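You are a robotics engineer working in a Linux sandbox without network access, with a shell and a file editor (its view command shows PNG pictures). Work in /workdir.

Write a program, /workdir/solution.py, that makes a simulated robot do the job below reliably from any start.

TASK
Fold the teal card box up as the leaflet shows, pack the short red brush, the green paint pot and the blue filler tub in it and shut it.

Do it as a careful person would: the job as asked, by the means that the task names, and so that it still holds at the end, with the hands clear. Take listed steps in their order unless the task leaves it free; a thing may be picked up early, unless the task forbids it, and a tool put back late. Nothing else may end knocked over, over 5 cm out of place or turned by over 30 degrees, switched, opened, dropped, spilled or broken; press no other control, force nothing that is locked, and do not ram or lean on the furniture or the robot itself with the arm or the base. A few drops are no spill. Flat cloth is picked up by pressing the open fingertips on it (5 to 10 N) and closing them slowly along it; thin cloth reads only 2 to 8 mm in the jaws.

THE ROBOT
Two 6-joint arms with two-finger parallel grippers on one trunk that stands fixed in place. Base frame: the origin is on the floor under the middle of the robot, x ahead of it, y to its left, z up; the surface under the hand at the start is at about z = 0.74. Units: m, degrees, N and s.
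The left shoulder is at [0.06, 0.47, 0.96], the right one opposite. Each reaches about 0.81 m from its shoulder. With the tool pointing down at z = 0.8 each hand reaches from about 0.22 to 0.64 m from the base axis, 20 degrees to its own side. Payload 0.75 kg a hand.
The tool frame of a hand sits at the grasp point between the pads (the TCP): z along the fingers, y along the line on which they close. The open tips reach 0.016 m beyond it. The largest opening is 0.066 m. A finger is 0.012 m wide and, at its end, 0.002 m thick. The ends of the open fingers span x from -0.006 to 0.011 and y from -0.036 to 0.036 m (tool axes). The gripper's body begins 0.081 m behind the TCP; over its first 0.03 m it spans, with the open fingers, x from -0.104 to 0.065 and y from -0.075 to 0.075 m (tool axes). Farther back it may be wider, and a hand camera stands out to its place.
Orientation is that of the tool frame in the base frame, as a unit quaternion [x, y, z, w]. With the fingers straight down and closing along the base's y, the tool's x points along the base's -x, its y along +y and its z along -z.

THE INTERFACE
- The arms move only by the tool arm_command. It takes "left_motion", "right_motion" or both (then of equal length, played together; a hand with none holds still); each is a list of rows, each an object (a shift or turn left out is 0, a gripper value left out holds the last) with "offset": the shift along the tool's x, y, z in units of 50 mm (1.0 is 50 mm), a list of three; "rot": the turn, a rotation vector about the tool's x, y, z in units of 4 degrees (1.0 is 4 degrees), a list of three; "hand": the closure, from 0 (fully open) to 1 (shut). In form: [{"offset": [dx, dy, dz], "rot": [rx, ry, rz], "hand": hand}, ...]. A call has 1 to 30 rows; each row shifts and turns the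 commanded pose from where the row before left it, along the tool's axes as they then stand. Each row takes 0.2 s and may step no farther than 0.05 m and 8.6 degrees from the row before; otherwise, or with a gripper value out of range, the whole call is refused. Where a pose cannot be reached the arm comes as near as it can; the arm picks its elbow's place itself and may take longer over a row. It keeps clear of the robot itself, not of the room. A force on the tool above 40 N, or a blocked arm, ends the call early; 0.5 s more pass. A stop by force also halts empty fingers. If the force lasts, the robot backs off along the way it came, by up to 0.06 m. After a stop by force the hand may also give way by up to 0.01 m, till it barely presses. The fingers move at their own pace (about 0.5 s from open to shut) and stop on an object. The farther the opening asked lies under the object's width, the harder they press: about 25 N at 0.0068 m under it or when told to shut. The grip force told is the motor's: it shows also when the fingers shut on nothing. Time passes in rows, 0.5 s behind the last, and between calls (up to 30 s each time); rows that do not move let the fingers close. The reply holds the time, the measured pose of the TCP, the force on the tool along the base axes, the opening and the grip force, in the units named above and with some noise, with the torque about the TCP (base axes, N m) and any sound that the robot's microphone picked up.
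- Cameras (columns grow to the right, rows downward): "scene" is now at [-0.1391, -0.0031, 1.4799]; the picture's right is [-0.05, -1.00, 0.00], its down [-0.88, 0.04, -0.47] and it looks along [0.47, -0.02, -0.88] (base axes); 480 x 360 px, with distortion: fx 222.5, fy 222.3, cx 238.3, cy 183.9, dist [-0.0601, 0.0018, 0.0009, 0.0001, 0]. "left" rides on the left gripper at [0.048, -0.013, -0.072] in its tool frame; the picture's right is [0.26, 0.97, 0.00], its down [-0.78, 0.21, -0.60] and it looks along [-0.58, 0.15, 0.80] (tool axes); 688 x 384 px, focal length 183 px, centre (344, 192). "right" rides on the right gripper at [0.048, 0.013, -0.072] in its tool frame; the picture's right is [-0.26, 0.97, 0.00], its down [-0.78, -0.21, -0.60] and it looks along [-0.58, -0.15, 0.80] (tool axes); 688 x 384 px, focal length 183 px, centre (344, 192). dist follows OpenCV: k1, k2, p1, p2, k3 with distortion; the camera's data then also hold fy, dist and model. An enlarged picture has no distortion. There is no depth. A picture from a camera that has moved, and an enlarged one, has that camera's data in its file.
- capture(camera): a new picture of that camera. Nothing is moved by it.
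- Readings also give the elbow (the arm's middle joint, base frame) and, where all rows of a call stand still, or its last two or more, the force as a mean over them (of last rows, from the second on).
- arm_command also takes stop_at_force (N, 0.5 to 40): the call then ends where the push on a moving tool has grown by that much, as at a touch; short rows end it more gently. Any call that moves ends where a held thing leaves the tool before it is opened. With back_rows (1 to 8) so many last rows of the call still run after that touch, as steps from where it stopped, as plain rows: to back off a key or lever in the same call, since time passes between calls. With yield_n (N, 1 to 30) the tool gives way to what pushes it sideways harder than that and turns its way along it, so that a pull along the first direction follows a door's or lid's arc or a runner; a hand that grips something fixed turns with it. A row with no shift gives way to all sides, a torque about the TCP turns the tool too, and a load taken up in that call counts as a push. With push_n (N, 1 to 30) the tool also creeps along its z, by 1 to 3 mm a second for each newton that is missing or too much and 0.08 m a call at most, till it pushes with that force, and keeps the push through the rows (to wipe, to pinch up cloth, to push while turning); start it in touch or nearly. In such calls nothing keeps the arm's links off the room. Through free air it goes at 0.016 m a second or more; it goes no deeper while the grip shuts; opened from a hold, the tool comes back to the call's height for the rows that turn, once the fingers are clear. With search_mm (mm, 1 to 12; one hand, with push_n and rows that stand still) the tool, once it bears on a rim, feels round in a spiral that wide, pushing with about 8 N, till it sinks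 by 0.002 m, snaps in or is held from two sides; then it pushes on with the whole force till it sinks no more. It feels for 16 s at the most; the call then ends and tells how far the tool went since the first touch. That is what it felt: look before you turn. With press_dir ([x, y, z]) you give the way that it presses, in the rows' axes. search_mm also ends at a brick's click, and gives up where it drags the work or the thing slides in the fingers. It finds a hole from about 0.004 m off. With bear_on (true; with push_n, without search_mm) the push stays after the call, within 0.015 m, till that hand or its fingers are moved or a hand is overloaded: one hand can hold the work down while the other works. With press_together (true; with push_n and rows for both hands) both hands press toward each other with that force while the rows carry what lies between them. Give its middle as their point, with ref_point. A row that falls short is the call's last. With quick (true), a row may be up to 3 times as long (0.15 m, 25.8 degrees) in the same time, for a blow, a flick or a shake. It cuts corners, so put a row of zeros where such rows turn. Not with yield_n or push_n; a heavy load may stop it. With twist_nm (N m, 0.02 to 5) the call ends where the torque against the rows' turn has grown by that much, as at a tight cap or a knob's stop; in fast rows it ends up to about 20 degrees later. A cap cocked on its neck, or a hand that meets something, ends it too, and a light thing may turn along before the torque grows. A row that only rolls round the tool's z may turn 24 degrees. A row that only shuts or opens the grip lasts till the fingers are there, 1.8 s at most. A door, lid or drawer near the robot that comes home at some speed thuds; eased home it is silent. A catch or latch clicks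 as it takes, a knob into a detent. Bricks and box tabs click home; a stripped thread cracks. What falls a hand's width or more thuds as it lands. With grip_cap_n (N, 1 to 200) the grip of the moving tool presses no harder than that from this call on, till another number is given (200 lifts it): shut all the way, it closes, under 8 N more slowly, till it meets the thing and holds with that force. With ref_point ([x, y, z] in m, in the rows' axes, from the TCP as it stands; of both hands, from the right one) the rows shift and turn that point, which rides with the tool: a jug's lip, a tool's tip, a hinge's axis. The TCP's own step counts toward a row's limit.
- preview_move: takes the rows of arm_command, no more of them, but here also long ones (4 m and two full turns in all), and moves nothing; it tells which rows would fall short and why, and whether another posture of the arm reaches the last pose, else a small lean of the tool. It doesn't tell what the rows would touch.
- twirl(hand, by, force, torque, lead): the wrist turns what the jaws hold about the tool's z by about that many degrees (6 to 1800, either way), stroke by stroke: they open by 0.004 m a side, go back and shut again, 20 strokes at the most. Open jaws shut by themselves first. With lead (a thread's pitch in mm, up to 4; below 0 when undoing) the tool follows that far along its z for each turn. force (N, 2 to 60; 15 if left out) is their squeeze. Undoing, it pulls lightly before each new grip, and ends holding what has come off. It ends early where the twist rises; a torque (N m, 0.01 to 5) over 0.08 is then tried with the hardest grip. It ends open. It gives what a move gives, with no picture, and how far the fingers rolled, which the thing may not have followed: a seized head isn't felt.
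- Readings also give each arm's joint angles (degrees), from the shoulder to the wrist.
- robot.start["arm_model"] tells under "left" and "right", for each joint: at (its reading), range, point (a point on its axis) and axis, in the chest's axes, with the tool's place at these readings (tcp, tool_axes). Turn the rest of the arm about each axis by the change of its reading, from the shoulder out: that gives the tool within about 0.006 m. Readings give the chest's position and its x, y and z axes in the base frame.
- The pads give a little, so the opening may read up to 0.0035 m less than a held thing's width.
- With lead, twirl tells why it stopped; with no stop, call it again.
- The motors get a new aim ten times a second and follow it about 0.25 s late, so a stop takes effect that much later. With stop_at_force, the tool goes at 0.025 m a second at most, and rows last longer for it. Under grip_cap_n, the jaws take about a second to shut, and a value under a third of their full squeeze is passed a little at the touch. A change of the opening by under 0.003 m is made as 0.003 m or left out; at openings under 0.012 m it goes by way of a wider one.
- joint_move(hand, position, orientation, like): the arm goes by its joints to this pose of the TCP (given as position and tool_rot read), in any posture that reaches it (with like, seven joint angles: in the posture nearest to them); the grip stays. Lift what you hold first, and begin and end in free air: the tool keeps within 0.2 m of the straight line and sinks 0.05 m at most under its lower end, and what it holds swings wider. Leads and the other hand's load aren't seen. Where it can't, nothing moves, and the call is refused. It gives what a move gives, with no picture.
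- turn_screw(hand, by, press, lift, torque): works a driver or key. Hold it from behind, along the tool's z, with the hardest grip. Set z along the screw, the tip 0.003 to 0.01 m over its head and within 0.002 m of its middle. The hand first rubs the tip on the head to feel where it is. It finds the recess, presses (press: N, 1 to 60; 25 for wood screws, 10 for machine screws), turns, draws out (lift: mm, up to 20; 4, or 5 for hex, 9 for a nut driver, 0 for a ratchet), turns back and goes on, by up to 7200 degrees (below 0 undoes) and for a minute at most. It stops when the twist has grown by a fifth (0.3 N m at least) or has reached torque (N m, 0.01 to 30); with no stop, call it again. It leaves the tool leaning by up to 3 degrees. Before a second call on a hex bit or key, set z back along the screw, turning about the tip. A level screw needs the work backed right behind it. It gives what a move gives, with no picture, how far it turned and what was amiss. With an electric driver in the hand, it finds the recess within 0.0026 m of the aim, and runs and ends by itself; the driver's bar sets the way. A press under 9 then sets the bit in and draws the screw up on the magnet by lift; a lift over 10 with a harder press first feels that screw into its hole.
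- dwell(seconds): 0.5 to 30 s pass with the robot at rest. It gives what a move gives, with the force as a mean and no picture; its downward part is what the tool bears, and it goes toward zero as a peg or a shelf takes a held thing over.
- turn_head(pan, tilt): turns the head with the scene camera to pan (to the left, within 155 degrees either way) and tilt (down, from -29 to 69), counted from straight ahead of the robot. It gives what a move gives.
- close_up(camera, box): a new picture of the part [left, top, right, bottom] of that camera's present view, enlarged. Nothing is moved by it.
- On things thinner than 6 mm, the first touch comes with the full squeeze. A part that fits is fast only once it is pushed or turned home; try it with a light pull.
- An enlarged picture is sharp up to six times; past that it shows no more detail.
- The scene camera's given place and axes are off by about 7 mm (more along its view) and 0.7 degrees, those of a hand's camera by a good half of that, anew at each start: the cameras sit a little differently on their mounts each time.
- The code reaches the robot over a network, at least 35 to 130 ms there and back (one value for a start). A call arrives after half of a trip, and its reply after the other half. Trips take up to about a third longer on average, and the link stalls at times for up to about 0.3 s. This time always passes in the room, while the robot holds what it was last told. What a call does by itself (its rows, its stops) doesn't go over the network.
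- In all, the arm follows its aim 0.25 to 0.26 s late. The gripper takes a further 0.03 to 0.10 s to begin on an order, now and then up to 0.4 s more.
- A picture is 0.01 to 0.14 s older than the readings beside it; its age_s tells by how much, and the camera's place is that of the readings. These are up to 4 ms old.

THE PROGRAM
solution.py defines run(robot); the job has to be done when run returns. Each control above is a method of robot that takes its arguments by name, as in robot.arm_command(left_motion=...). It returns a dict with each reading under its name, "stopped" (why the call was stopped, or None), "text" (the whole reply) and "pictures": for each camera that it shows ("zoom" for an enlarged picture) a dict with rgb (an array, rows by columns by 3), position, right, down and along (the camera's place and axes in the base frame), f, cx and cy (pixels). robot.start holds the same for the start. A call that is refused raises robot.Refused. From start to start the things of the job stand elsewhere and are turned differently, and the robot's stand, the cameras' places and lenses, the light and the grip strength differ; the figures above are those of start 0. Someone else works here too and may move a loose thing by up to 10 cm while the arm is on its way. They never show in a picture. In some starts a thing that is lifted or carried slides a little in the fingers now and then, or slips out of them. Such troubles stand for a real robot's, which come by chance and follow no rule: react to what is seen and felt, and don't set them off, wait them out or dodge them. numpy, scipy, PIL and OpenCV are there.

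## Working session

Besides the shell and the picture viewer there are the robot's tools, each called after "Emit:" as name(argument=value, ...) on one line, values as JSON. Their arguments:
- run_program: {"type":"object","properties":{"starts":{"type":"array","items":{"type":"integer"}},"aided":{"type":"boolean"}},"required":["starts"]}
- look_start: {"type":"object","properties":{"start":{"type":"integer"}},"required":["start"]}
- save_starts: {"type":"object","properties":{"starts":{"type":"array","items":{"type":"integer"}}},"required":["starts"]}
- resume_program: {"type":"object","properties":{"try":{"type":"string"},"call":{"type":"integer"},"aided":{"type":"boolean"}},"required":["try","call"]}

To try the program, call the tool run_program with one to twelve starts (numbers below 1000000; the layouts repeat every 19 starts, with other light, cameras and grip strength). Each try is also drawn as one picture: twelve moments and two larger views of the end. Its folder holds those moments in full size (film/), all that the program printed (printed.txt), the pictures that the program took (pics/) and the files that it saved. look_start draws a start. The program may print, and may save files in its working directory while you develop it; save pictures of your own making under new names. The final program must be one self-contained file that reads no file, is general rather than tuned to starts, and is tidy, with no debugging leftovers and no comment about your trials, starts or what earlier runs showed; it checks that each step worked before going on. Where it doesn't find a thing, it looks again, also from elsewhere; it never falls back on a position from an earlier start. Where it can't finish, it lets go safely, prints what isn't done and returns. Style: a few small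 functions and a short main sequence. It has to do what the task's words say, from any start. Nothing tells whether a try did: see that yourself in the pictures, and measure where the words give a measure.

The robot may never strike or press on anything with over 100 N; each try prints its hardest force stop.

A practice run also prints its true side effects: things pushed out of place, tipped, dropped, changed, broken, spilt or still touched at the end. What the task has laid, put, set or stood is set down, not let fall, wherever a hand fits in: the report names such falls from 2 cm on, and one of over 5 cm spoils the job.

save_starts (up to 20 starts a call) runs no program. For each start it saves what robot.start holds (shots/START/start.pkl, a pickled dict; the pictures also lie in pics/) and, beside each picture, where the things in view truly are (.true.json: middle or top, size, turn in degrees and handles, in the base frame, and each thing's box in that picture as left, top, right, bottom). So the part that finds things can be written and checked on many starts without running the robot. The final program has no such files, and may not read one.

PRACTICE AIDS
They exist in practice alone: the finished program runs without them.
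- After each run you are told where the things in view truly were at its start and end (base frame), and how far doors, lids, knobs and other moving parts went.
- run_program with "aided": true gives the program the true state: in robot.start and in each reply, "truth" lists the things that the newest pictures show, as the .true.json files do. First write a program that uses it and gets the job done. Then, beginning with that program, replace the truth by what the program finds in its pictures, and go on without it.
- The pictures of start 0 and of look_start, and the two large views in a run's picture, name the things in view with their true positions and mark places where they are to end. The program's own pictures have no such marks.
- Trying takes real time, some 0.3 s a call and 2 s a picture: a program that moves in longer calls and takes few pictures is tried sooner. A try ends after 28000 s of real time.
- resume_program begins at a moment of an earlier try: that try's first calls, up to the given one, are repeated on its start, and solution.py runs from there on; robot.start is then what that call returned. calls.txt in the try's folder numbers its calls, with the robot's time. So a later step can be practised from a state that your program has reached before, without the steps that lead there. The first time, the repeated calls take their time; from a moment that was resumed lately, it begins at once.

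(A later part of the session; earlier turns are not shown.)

View /workdir/pics/m.png

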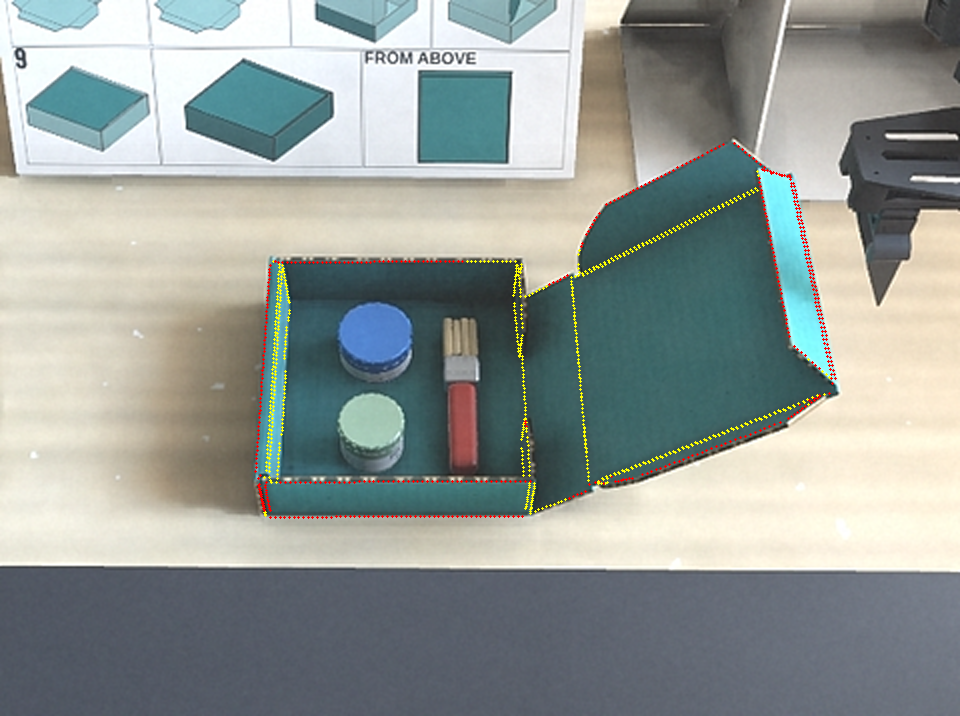

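```bash
cd /workdir && ls . src exp runs old | head -150 && wc -l src/*.py exp/*.py && cat src/a_geo.py src/b_box.py
```

```text
.:
C0.pkl
__pycache__
an1.py
an10.py
an11.py
an2.py
an3.py
an4.py
an5.py
an6.py
an7.py
an8.py
an9.py
dev.py
dry.py
exp
geo.py
kin.py
lib.py
mk
mont.py
o
old
pics
rect.py
runs
shots
solution.py
src
srch.py
start0
top.py
truth.py
tv.py
v
vis.py

exp:
common.py
e1.py
e10.py
e11.py
e12.py
e13.py
e2.py
e3.py
e4.py
e5.py
e6.py
e7.py
e8.py
e9.py
f1.py
f10.py
f11.py
f12.py
f13.py
f2.py
f3.py
f4.py
f5.py
f6.py
f7.py
f8.py
f9.py
p1.py
t.py

old:
dev.py
lib.py
mk
src_043

runs:
002_start0
003_start14
004_start10
004_start11
005_start0
006_start0
007_start0
008_start1
008_start15
008_start9
009_start0
010_start17
011_start0
012_start0
013_start0
014_start0
015_start0
016_start5
017_start0
018_start0
019_start0
020_start0
021_start0
022_start0
023_start0
024_start0
025_start0
026_start0
027_start0
028_start0
029_start0
030_start0
031_start0
032_start0
033_start0
034_start0
035_start0
036_start0
037_start0
038_start0
039_start0
040_start0
041_start0
042_start0
043_start0

src:
a_geo.py
b_box.py
c_vis.py
d_arm.py
f_ops.py
x_dev.py
  107 src/a_geo.py
  103 src/b_box.py
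  106 src/c_vis.py
  222 src/d_arm.py
  288 src/f_ops.py
   84 src/x_dev.py
    5 exp/common.py
   37 exp/e1.py
   38 exp/e10.py
   40 exp/e11.py
   41 exp/e12.py
   16 exp/e13.py
   13 exp/e2.py
   18 exp/e3.py
   26 exp/e4.py
   22 exp/e5.py
   33 exp/e6.py
   19 exp/e7.py
   26 exp/e8.py
   41 exp/e9.py
   46 exp/f1.py
    8 exp/f10.py
   14 exp/f11.py
   16 exp/f12.py
   27 exp/f13.py
   10 exp/f2.py
   19 exp/f3.py
   18 exp/f4.py
    9 exp/f5.py
   17 exp/f6.py
    8 exp/f7.py
   26 exp/f8.py
   11 exp/f9.py
   17 exp/p1.py
   46 exp/t.py
 1577 total
import cv2
import numpy as np
from scipy.ndimage import map_coordinates
from scipy.optimize import least_squares
from scipy.spatial import ConvexHull
from scipy.spatial.transform import Rotation


class Trouble(Exception):
    """A move or a step did not come off."""


# ---------------------------------------------------------------- geometry (mm, degrees)

TABLE = 740.0
X, Y, Z = np.eye(3)


def cos(degrees):
    return np.cos(np.radians(degrees))


def sin(degrees):
    return np.sin(np.radians(degrees))


def unit(v):
    return np.asarray(v, float) / np.linalg.norm(v, axis=-1, keepdims=True)


def heading(v):
    return np.degrees(np.arctan2(v[1], v[0]))


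def turn(axis, degrees):
    return Rotation.from_rotvec(np.asarray(axis, float) * np.radians(degrees)).as_matrix()


def rotvec(R):
    return Rotation.from_matrix(R).as_rotvec(degrees=True)


def orthonormal(R):
    U, _, V = np.linalg.svd(R)
    return U @ V


def pose(p=(0, 0, 0), R=np.eye(3)):
    T = np.eye(4)
    T[:3, :3], T[:3, 3] = R, p
    return T


def on_table(x, y, yaw=0):
    return pose((x, y, TABLE), turn(Z, yaw))


def about(point, axis, degrees):
    R = turn(axis, degrees)
    return pose(point - R @ np.asarray(point, float), R)


def aim(p, fingers, closing):
    z = unit(fingers)
    y = unit(closing - z * (z @ closing))
    return pose(p, np.array([np.cross(y, z), y, z]).T)


def inv(T):
    return pose(-T[:3, :3].T @ T[:3, 3], T[:3, :3].T)


def apply(T, P):
    return np.asarray(P, float) @ T[:3, :3].T + T[:3, 3]


def nudge(x):
    return pose(x[:3], turn(x[3:6], 1))


def raised(T, height):
    return pose(height * Z) @ T


def difference(A, B):
    return np.r_[B[:3, 3] - A[:3, 3], rotvec(B[:3, :3] @ A[:3, :3].T)]


def between(A, B, t):
    d = difference(A, B) * t
    return pose(A[:3, 3] + d[:3], turn(d[3:], 1) @ A[:3, :3])


def line(A, B, step, swing=6):
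    d = difference(A, B)
    n = int(max(np.linalg.norm(d[:3]) / step, np.linalg.norm(d[3:]) / swing)) + 1
    return [between(A, B, (i + 1) / n) for i in range(n)]


def keyed(*keys):
    """Rows of numbers running evenly from key to key; each key but the first begins with its count of rows."""
    rows = [np.array(keys[0], float)]
    for count, *key in keys[1:]:
        rows += list(np.linspace(rows[-1], key, count + 1)[1:])
    return rows


# ---------------------------------------------------------------- the box

CARD = 2.8
FAR, NEAR = 'far', 'near'


def panels():
    """Each panel's parent, a point on its crease, the way it extends from there, and its outline in the flat blank."""
    def mirrored(half):
        return half + [(-u, v) for u, v in half[::-1]]

    table = {
        'base': (None, None, None, mirrored([(86.5, 86.5), (86.5, -86.5)])),
        'front wall': ('base', (0, 86.5), (0, 1), mirrored([(88, 131.8), (88, 86.5)])),
        'wall top': ('front wall', (0, 131.8), (0, 1), mirrored([(84, 138.5), (84, 131.8)])),
        'inner wall': ('wall top', (0, 138.5), (0, 1), mirrored(
            [(29.5, 183.5), (31, 186.5), (63.5, 186.5), (65, 183.5), (81.3, 183.5), (84, 138.5)])),
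        'back wall': ('base', (0, -86.5), (0, -1), mirrored([(86, -86.5), (86, -131.4)])),
        'lid': ('back wall', (0, -131.4), (0, -1), mirrored([(82.2, -131.4), (82.2, -295)])),
        'flap': ('lid', (0, -295), (0, -1), mirrored([(77, -295), (65.2, -331.5)]))}
    for where, s in (FAR, 1), (NEAR, -1):
        for name, parent, (u, v), (du, dv), outline in [
                ('side', 'base', (86.5, 0), (1, 0), [(86.5, 85), (131.7, 85), (131.7, -84.5), (86.5, -84.5)]),
                ('front ear', f'{where} side', (86.5, 83.3), (0, 1),
                 [(89.5, 144), (120, 144), (130, 124), (130, 83.3), (89.5, 83.3)]),
                ('back ear', f'{where} side', (86.5, -83), (0, -1),
                 [(89.5, -83), (130, -83), (130, -117), (120, -136), (89.5, -136)]),
                ('wing', 'lid', (81.9, -213), (1, 0),
                 [(81.9, -138), (95, -143.5), (105, -156), (118.6, -179), (118.6, -274), (81.9, -288)])]:
            table[f'{where} {name}'] = parent, (s * u, v), (s * du, dv), [(s * a, b) for a, b in outline][::s]
    return table


PANELS = panels()
SLOTS = [[(30, 83.3), (30, 79), (65.5, 79), (65.5, 83.3)][::-1], [(-30, 83.3), (-30, 79), (-65.5, 79), (-65.5, 83.3)]]


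def rim(outline, hole=False):
    """Points along an outline of the flat blank, each with the direction that leads off the card."""
    corners, points = np.array(outline, float), []
    sense = np.sign(cv2.contourArea(corners.astype(np.float32), True)) * (-1 if hole else 1)
    for a, b in zip(corners, np.roll(corners, -1, 0)):
        t = unit(b - a)
        points += [[*(a + t * s), 0, sense * t[1], -sense * t[0], 0] for s in np.arange(3, np.linalg.norm(b - a) - 2.9, 3)]
    return np.array(points)


RIMS = {name: rim(panel[3]) for name, panel in PANELS.items()}
RIMS['base'] = np.vstack([rim(slot, True) for slot in SLOTS])
HULLS = {name: ConvexHull(panel[3]).equations for name, panel in PANELS.items()}


def family(name):
    return [name] + [member for child, panel in PANELS.items() if panel[0] == name for member in family(child)]


class Box:
    """Where the box stands and how far each crease is bent."""

    def __init__(self, T):
        self.T, self.angle = T, dict.fromkeys(list(PANELS)[1:], 0.0)

    @staticmethod
    def flat_crease(name):
        _, point, way, _ = PANELS[name]
        return pose((*point, CARD / 2), np.array([[*way, 0], [-way[1], way[0], 0], Z]).T)

    def crease(self, name):
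        """Frame on the crease: x toward the unbent panel, z to the inside of the box."""
        return self.panel(PANELS[name][0]) @ self.flat_crease(name)

    def panel(self, name):
        if name == 'base':
            return self.T
        return self.crease(name) @ pose(R=turn(-Y, self.angle[name])) @ inv(self.flat_crease(name))

    def corners(self, name):
        return apply(self.panel(name), [(u, v, CARD / 2) for u, v in PANELS[name][3]])

    def covers(self, eye, P, own):
        """Whether a panel other than a point's own lies between the eye and the point."""
        hit = np.zeros(len(P), bool)
        for name, hull in HULLS.items():
            back = inv(self.panel(name))
            start, ends = apply(back, eye) - CARD / 2 * Z, apply(back, P) - CARD / 2 * Z
            share = start[2] / (start[2] - ends[:, 2] + 1e-9)
            through = (start + share[:, None] * (ends - start))[:, :2]
            hit |= (own != name) & (share > 0) & (share < 1) & ((through @ hull[:, :2].T + hull[:, 2]).max(1) < 0)
        return hit

    def edges(self, eye, names=tuple(PANELS)):
        """The visible points where the teal faces end, with the directions off the card and along its edge."""
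        parts, own = [], []
        for name in names:
            T, points = self.panel(name), RIMS[name]
            face = CARD * (apply(inv(T), eye)[2] > 0)
            parts.append([apply(T, points[:, :3] + face * Z), points[:, 3:] @ T[:3, :3].T,
                          np.cross(points[:, 3:], Z) @ T[:3, :3].T])
            own += [name] * len(points)
        edges = np.concatenate(parts, 1)
        return edges[:, ~self.covers(eye, edges[0], np.array(own))]
```

```bash
cd /workdir && cat src/c_vis.py src/d_arm.py
```

```text
# ---------------------------------------------------------------- pictures

class Picture:
    def __init__(self, data, correction=np.eye(4)):
        self.T = correction @ pose(np.array(data['position']) * 1000,
                                   orthonormal(np.array([data['right'], data['down'], data['along']]).T))
        self.f = np.array([data['f'], data.get('fy', data['f'])])
        self.c = np.array([data['cx'], data['cy']]) - 0.5
        self.k = data.get('dist', [0, 0])
        self.rgb = cv2.GaussianBlur(data['rgb'].astype(np.float32), (0, 0), 0.8)
        self.teal = self.rgb[..., 1:].mean(-1) - self.rgb[..., 0]
        self.tint = self.teal / (self.teal + 2 * self.rgb[..., 0] + 20)

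    def pixel(self, P, T=None):
        P = apply(inv(self.T if T is None else T), P)
        x = P[..., :2] / np.maximum(P[..., 2:], 1)
        r = np.minimum((x ** 2).sum(-1, keepdims=True), 3)
        return x * (1 + self.k[0] * r + self.k[1] * r * r) * self.f + self.c

    def inside(self, p, margin=4):
        h, w = self.teal.shape
        return (p[..., 0] > margin) & (p[..., 0] < w - 1 - margin) & (p[..., 1] > margin) & (p[..., 1] < h - 1 - margin)

    def across(self, edges, T=None):
        """Pixels of edge points, and the unit steps in the picture that lead off the card."""
        P, off, along = edges
        p = self.pixel(P, T)
        t = unit(self.pixel(P + along, T) - p + 1e-9)
        n = np.stack([-t[:, 1], t[:, 0]], 1)
        return p, n * np.sign(((self.pixel(P + off, T) - p) * n).sum(1))[:, None]


def sample(image, p):
    return map_coordinates(image, [p[..., 1], p[..., 0]], order=1, mode='nearest')


def teal_ends(pic, T, edges, reach):
    """For each edge point, the place within reach (pixels) where the teal ends most sharply."""
    p, n = pic.across(edges, T)
    s = np.arange(-reach - 2, reach + 2.1, 0.5)
    path = p[:, None] + s[:, None] * n[:, None]
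    teal, tint = sample(pic.teal, path), sample(pic.tint, path)
    drop = (teal[:, :-4] - teal[:, 4:]) * (tint[:, :-4] > 0.16)
    i, k = np.arange(len(p)), drop.argmax(1).clip(1, len(s) - 6)
    a, b, c = drop[i, k - 1], drop[i, k], drop[i, k + 1]
    off = s[k + 2] + 0.25 * (a - c) / np.minimum(a - 2 * b + c, -1e-6)
    ok = pic.inside(p) & (apply(inv(T), edges[0])[:, 2] > 30) & (abs(off) < reach + 0.5)
    ok &= (b > 8) & (tint[i, k] - tint[i, k + 4] > 0.08)
    if reach > 5:
        ok &= sample(pic.tint, p + (off + 5)[:, None] * n) < 0.1
    return ok, p + off[:, None] * n, n


def fit_edges(pic, camera, count, edges, reaches):
    """The numbers x for which camera(x) sees the edges where the picture has them, their information, and the hits."""
    x = np.zeros(count)
    for reach in reaches:
        ok, found, n = teal_ends(pic, camera(x), edges, reach)
        if ok.sum() < 25:
            return None

        def miss(x):
            return ((pic.pixel(edges[0, ok], camera(x)) - found[ok]) * n[ok]).sum(1)
        for _ in range(4):
            r = miss(x)
            J = np.stack([(miss(x + e * 0.01) - r) / 0.01 for e in np.eye(count)], 1)
            w = 1 / (1 + (r / (reach / 5 + 0.1)) ** 2)
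            information = J.T @ (J * w[:, None])
            x = x - np.linalg.solve(information + np.eye(count) * reach * 0.01, J.T @ (w * r))
    return x, information, abs(r) < 1


def locate_camera(pic, T, blank, reaches):
    """The camera's pose and its information matrix from a view of the flat blank, starting at a guess T."""
    edges = blank.edges(T[:3, 3])
    edges = edges[:, ~blank.covers(T[:3, 3], edges[0] + 3 * edges[1] - 2 * Z, '') | (abs(apply(inv(blank.T), edges[0])[:, 1] - 81) < 3)]
    fit = fit_edges(pic, lambda x: T @ nudge(x), 6, edges, reaches)
    return (T @ nudge(fit[0]), fit[1], fit[2].sum()) if fit and fit[2].mean() > 0.75 else None


def locate_box(pic, box, reaches=(12, 8, 5, 3, 2, 2)):
    """The box's pose on the table, starting from where it is thought to be, and how many edge points agree."""
    def moved(x):
        return box.T @ nudge([x[0], x[1], 0, 0, 0, x[2]])
    fit = fit_edges(pic, lambda x: box.T @ inv(moved(x)) @ pic.T, 3, box.edges(pic.T[:3, 3]), reaches)
    if fit is None:
        return box.T, 0
    return moved(fit[0]), fit[2].sum(), np.linalg.eigvalsh(np.linalg.inv(np.linalg.inv(fit[1])[:2, :2]))[0]


def match(pic, box, names):
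    """How many edge points of these panels lie where teal ends in the picture."""
    p, n = pic.across(box.edges(pic.T[:3, 3], names))
    within, beyond = sample(pic.tint, p - 1.5 * n), sample(pic.tint, p + 1.5 * n)
    return (np.clip((within - beyond - 0.04) / 0.16, 0, 1) * (within > 0.16) * pic.inside(p)).sum()


def measure(pic, box, name, angles):
    """Set a crease to the angle that fits the picture best; it stays as it is if the panel can't be seen."""
    before, scores = box.angle[name], []
    for box.angle[name] in angles:
        scores.append(match(pic, box, family(name)))
    box.angle[name] = angles[np.argmax(scores)] if max(scores) > 6 else before
    return max(scores)


# ---------------------------------------------------------------- arms

TIP = pose((2.5, 0, 16))
JOINTS = [0, 1, 3, 4, 5, 6]
STIFFNESS = np.array([1.35, 4.7, 3.5, 0.55, 2.1, 0.4])


class Step:
    """A pose of the fingertips, the opening, the force exerted at a point of the hand, and a twist (N mm)."""

    def __init__(self, T, gap=None, force=(0, 0, 0), at=(0, 0, 0), twist=(0, 0, 0)):
        self.T, self.gap = T, gap
        self.force, self.at, self.twist = np.array([force, at, twist], float)


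class Arm:
    def __init__(self, robot, name):
        self.robot, self.name, self.side = robot, name, 1 if name == 'left' else -1
        model, chest = robot.start['arm_model'][name], np.array(robot.start['chest position'])
        self.at, self.range = np.array(model['at'])[JOINTS], np.array(model['range'])[JOINTS]
        self.points, self.axes = (np.array(model['point'])[JOINTS] + chest) * 1000, unit(np.array(model['axis'])[JOINTS])
        self.home = pose((model['tcp'] + chest) * 1000, orthonormal(np.array(model['tool_axes']).T)) @ TIP
        self.error, self.views = np.zeros(12), []
        self.read(robot.start)
        self.command, self.lead, self.aimed = self.told, np.zeros(6), self.q
        self.mount = inv(self.told) @ Picture(robot.start['pictures'][name]).T

    def chain(self, q):
        T, points, axes = np.eye(4), [], []
        for point, axis, angle in zip(self.points, self.axes, q - self.at):
            points.append(apply(T, point))
            axes.append(T[:3, :3] @ axis)
            T = T @ about(point, axis, angle)
        return T @ self.home, np.array(points), np.array(axes)

    def solve(self, T, q):
        for _ in range(40):
            F, points, axes = self.chain(q)
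            e = difference(F, T) * [1, 1, 1, 3, 3, 3]
            if np.linalg.norm(e) < 0.02:
                break
            J = np.vstack([np.cross(axes, F[:3, 3] - points).T * np.pi / 180, 3 * axes.T])
            step = np.linalg.solve(J.T @ J + 1e-3 * np.eye(6), J.T @ e)
            q = np.clip(q + step / max(1, abs(step).max() / 20), *self.range.T)
        return q, np.linalg.norm(e)

    def base(self, error):
        return about(np.array([350.0, 0, TABLE]), np.r_[error[9:11], 0], 1) @ pose(error[6:9])

    def true_pose(self, q, error=None):
        error = self.error if error is None else error
        return self.base(error) @ self.chain(q + error[:6])[0]

    def joints_for(self, T, q):
        q, miss = self.solve(inv(self.base(self.error)) @ T, q + self.error[:6])
        if miss > 1:
            raise Trouble(f'the {self.name} hand cannot reach {T[:3, 3].round()}')
        return q - self.error[:6]

    def posture(self, T):
        """Joints for a pose, with the elbow up and the wrist bent down."""
        swing = -self.side * heading(T[:3, 3] - 216 * T[:3, 2] - self.points[0])
        roll = (swing + self.side * (heading(T[:3, 1]) - 90) + 180) % 360 - 180
        return self.joints_for(T, np.array([swing, 15, 85, 0, 75, roll]))

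    def read(self, reply):
        def get(key):
            return np.array(reply[f'{self.name}_{key}'])
        self.told = pose(get('position') * 1000, Rotation.from_quat(get('tool_rot')).as_matrix()) @ TIP
        self.q = self.solve(self.told, get('joint angles')[JOINTS])[0]
        self.gap, self.force, self.grip = get('finger_gap') * 1000, get('contact_force'), get('grip_force')

    @property
    def T(self):
        return self.true_pose(self.q)

    @property
    def goal(self):
        return self.true_pose(self.aimed)

    def slack(self, q):
        """How far each joint sags under the arm's weight, and how far it trails for friction."""
        F, p, axes = self.chain(q)
        hand = F[:3, 3] - 130 * F[:3, 2]

        def lever(j, point):
            return np.cross(point - p[j], -Z) @ axes[j] / 100
        shoulder = 0.8 * lever(1, (p[1] + p[2]) / 2) + 0.8 * lever(1, (p[2] + p[4]) / 2) + lever(1, hand)
        sag = np.array([0, 0.07 + 0.137 * shoulder, 0.4, 0.6 * lever(3, hand), 0.06 + 0.43 * lever(4, hand), 0])
        return sag, np.array([0.33, 0.2 + 0.06 * abs(shoulder), 0.48, 0.25, 0.2, 0.35])

    def command_for(self, step):
        """The pose to ask for, so that the soft joints come to the step's pose and exert its force."""
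        q = self.joints_for(step.T, self.aimed)
        self.lead, self.aimed = np.clip(self.lead + (q - self.aimed) * 12, -1, 1), q
        sag, play = self.slack(q)
        F, points, axes = self.chain(q)
        torque = (np.cross(axes, apply(F, step.at) - points) @ step.force + axes @ step.twist) / 1000
        return self.chain(np.clip(q - sag + play * self.lead + torque / STIFFNESS, *self.range.T))[0]

    def rows_to(self, command, gap, count):
        start, rows = self.command @ inv(TIP), []
        poses = [between(start, command @ inv(TIP), i / count) for i in range(count + 1)]
        for A, B in zip(poses, poses[1:]):
            shift = inv(A) @ B
            rows.append({'offset': list(shift[:3, 3] / 50), 'rot': list(rotvec(shift[:3, :3]) / 4)})
            if gap is not None:
                rows[-1]['hand'] = float(np.clip(1 - gap / 66, 0, 1))
        self.command = command
        return rows

    def follow(self, steps):
        play({self: steps})

    def go(self, *poses, gap=None, step=25):
        poses = [self.goal, *poses]
        self.follow([Step(T, gap) for A, B in zip(poses, poses[1:]) for T in line(A, B, step)])

    def travel(self, T, gap=None, height=75):
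        """Up to a height over the table, across by the joints, and down to the pose."""
        A = self.goal
        up, over = (raised(P, max(0, TABLE + height - P[2, 3])) for P in (A, T))
        start, end = self.joints_for(up, self.aimed), self.posture(over)
        count = int(max(abs(end - start).max() / 7, np.linalg.norm(over[:3, 3] - up[:3, 3]) / 35)) + 2
        across = [self.true_pose(q) for q in np.linspace(start, end, count)]
        across = [raised(P, max(0, TABLE + height - P[2, 3])) for P in across[1:]]
        self.follow([Step(P) for P in line(A, up, 20)] + [Step(P, gap) for P in across + line(over, T, 20)])

    def cap(self, newtons):
        self.read(self.robot.arm_command(**{f'{self.name}_motion': [{'hand': 1}] * 3}, grip_cap_n=newtons))

    def jump(self, T):
        self.aimed = self.posture(T)
        self.command = self.chain(self.aimed)[0]
        tcp = self.command @ inv(TIP)
        self.read(self.robot.joint_move(hand=self.name, position=list(tcp[:3, 3] / 1000),
                                        orientation=list(Rotation.from_matrix(tcp[:3, :3]).as_quat()),
                                        like=list(np.insert(self.aimed, 2, 0))))

    def stand_by(self):
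        self.travel(aim((330, self.side * 300, TABLE + 140), -Z, Y), height=120)

    def picture(self):
        return Picture(self.robot.capture(camera=self.name)['pictures'][self.name])

    def find_mount(self):
        pic = Picture(self.robot.close_up(camera=self.name, box=[244, 110, 444, 222])['pictures']['zoom'])
        mask = (pic.teal < 0.55 * np.median(pic.teal[:, 280:400])) & (pic.smooth[..., 1] < 0.85 * np.median(pic.smooth[:, 280:400, 1]))
        mask = cv2.morphologyEx(mask.astype(np.uint8), cv2.MORPH_OPEN, np.ones((3, 3)))
        labels = cv2.connectedComponents(mask)[1]
        corners = np.array([[5, -self.gap / 2, 0], [-5, -self.gap / 2, 0], [5, self.gap / 2, 0], [-5, self.gap / 2, 0]])
        found = []
        for sign in (-1, 1):
            root = pic.pixel(np.array([0, sign * (self.gap / 2 + 2), -14]), self.mount).round().astype(int)
            patch = labels[max(root[1] - 30, 0):root[1] + 30, max(root[0] - 30, 0):root[0] + 30]
            points = np.argwhere(labels == np.bincount(patch[patch > 0]).argmax())[:, ::-1]
            near = (sign > 0) == (self.name == 'right')
            for way in ([1, -0.7] if near else [0.5, -0.8]), ([1, 0.28] if near else [1, -0.15]):
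                reach = points @ unit([-sign * way[0], way[1]])
                found.append(points[reach > reach.max() - 0.7].mean(0))
        fit = least_squares(lambda x: (pic.pixel(corners, pose(x) @ self.mount) - found).ravel(), np.zeros(3), loss='soft_l1')
        self.mount = pose(fit.x) @ self.mount
        print(self.name, 'mount', fit.x.round(1), fit.fun.round(1))

    def calibrate(self, blank):
        pic = self.picture()
        fit = locate_camera(pic, inv(blank) @ self.T @ self.mount)
        if fit is None:
            return False
        camera, info = blank @ fit[0], fit[1]
        spread = np.linalg.inv(info) * 6 + np.diag([0.4, 0.4, 0.4, 0.15, 0.15, 0.15]) ** 2
        self.views.append((self.q, camera, np.linalg.cholesky(np.linalg.inv(spread)).T))
        before = difference(self.T, camera @ inv(self.mount))
        self.refit()
        print(self.name, 'view', fit[2], before.round(1), difference(self.T, camera @ inv(self.mount)).round(1))
        return True

    def refit(self):
        prior = np.array([1.5, 1, 1, 2.5, 2.5, 2.5, 10, 10, 10, 0.5, 0.5, 1])

        def miss(error):
            out = [error / prior]
            for q, camera, weight in self.views:
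                D = inv(self.true_pose(q, error) @ self.mount) @ camera
                out.append(weight @ np.r_[D[:3, 3], rotvec(D[:3, :3])])
            return np.concatenate(out)
        self.error = least_squares(miss, self.error, loss='soft_l1', f_scale=2).x


def play(paths):
    """Take one arm or both through their steps, in time with each other."""
    arms, before = list(paths), [arm.aimed for arm in paths]
    try:
        plan = [[(arm.command_for(step), step.gap) for arm, step in zip(arms, steps)] for steps in zip(*paths.values())]
    except Trouble:
        for arm, q in zip(arms, before):
            arm.aimed = q
        raise
    while plan:
        rows, done = [], []
        for i, targets in enumerate(plan):
            count = max(len(line(arm.command @ inv(TIP), T @ inv(TIP), 48, 8.4)) for arm, (T, _) in zip(arms, targets))
            if rows and len(rows) + count > 30:
                break
            rows += zip(*(arm.rows_to(T, gap, count) for arm, (T, gap) in zip(arms, targets)))
            done += [i + 1] * count
        reply = arms[0].robot.arm_command(**{f'{arm.name}_motion': list(part) for arm, part in zip(arms, zip(*rows))})
        stop = reply['stopped'] or ''
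        for arm in arms:
            arm.read(reply)
            if stop or 'out of reach' in reply['text']:
                arm.command, arm.adrift = arm.chain(arm.q - 0.85 * arm.slack(arm.q)[0])[0], True
        if 'left the tool' in stop:
            plan = plan[done[int(stop.split()[3]) - 1] - 1:]
        elif stop or 'out of reach' in reply['text']:
            for arm in arms:
                arm.aimed = arm.q
            raise Trouble(f'a move fell short: {stop or "out of reach"}')
        else:
            plan = plan[done[-1]:]
```

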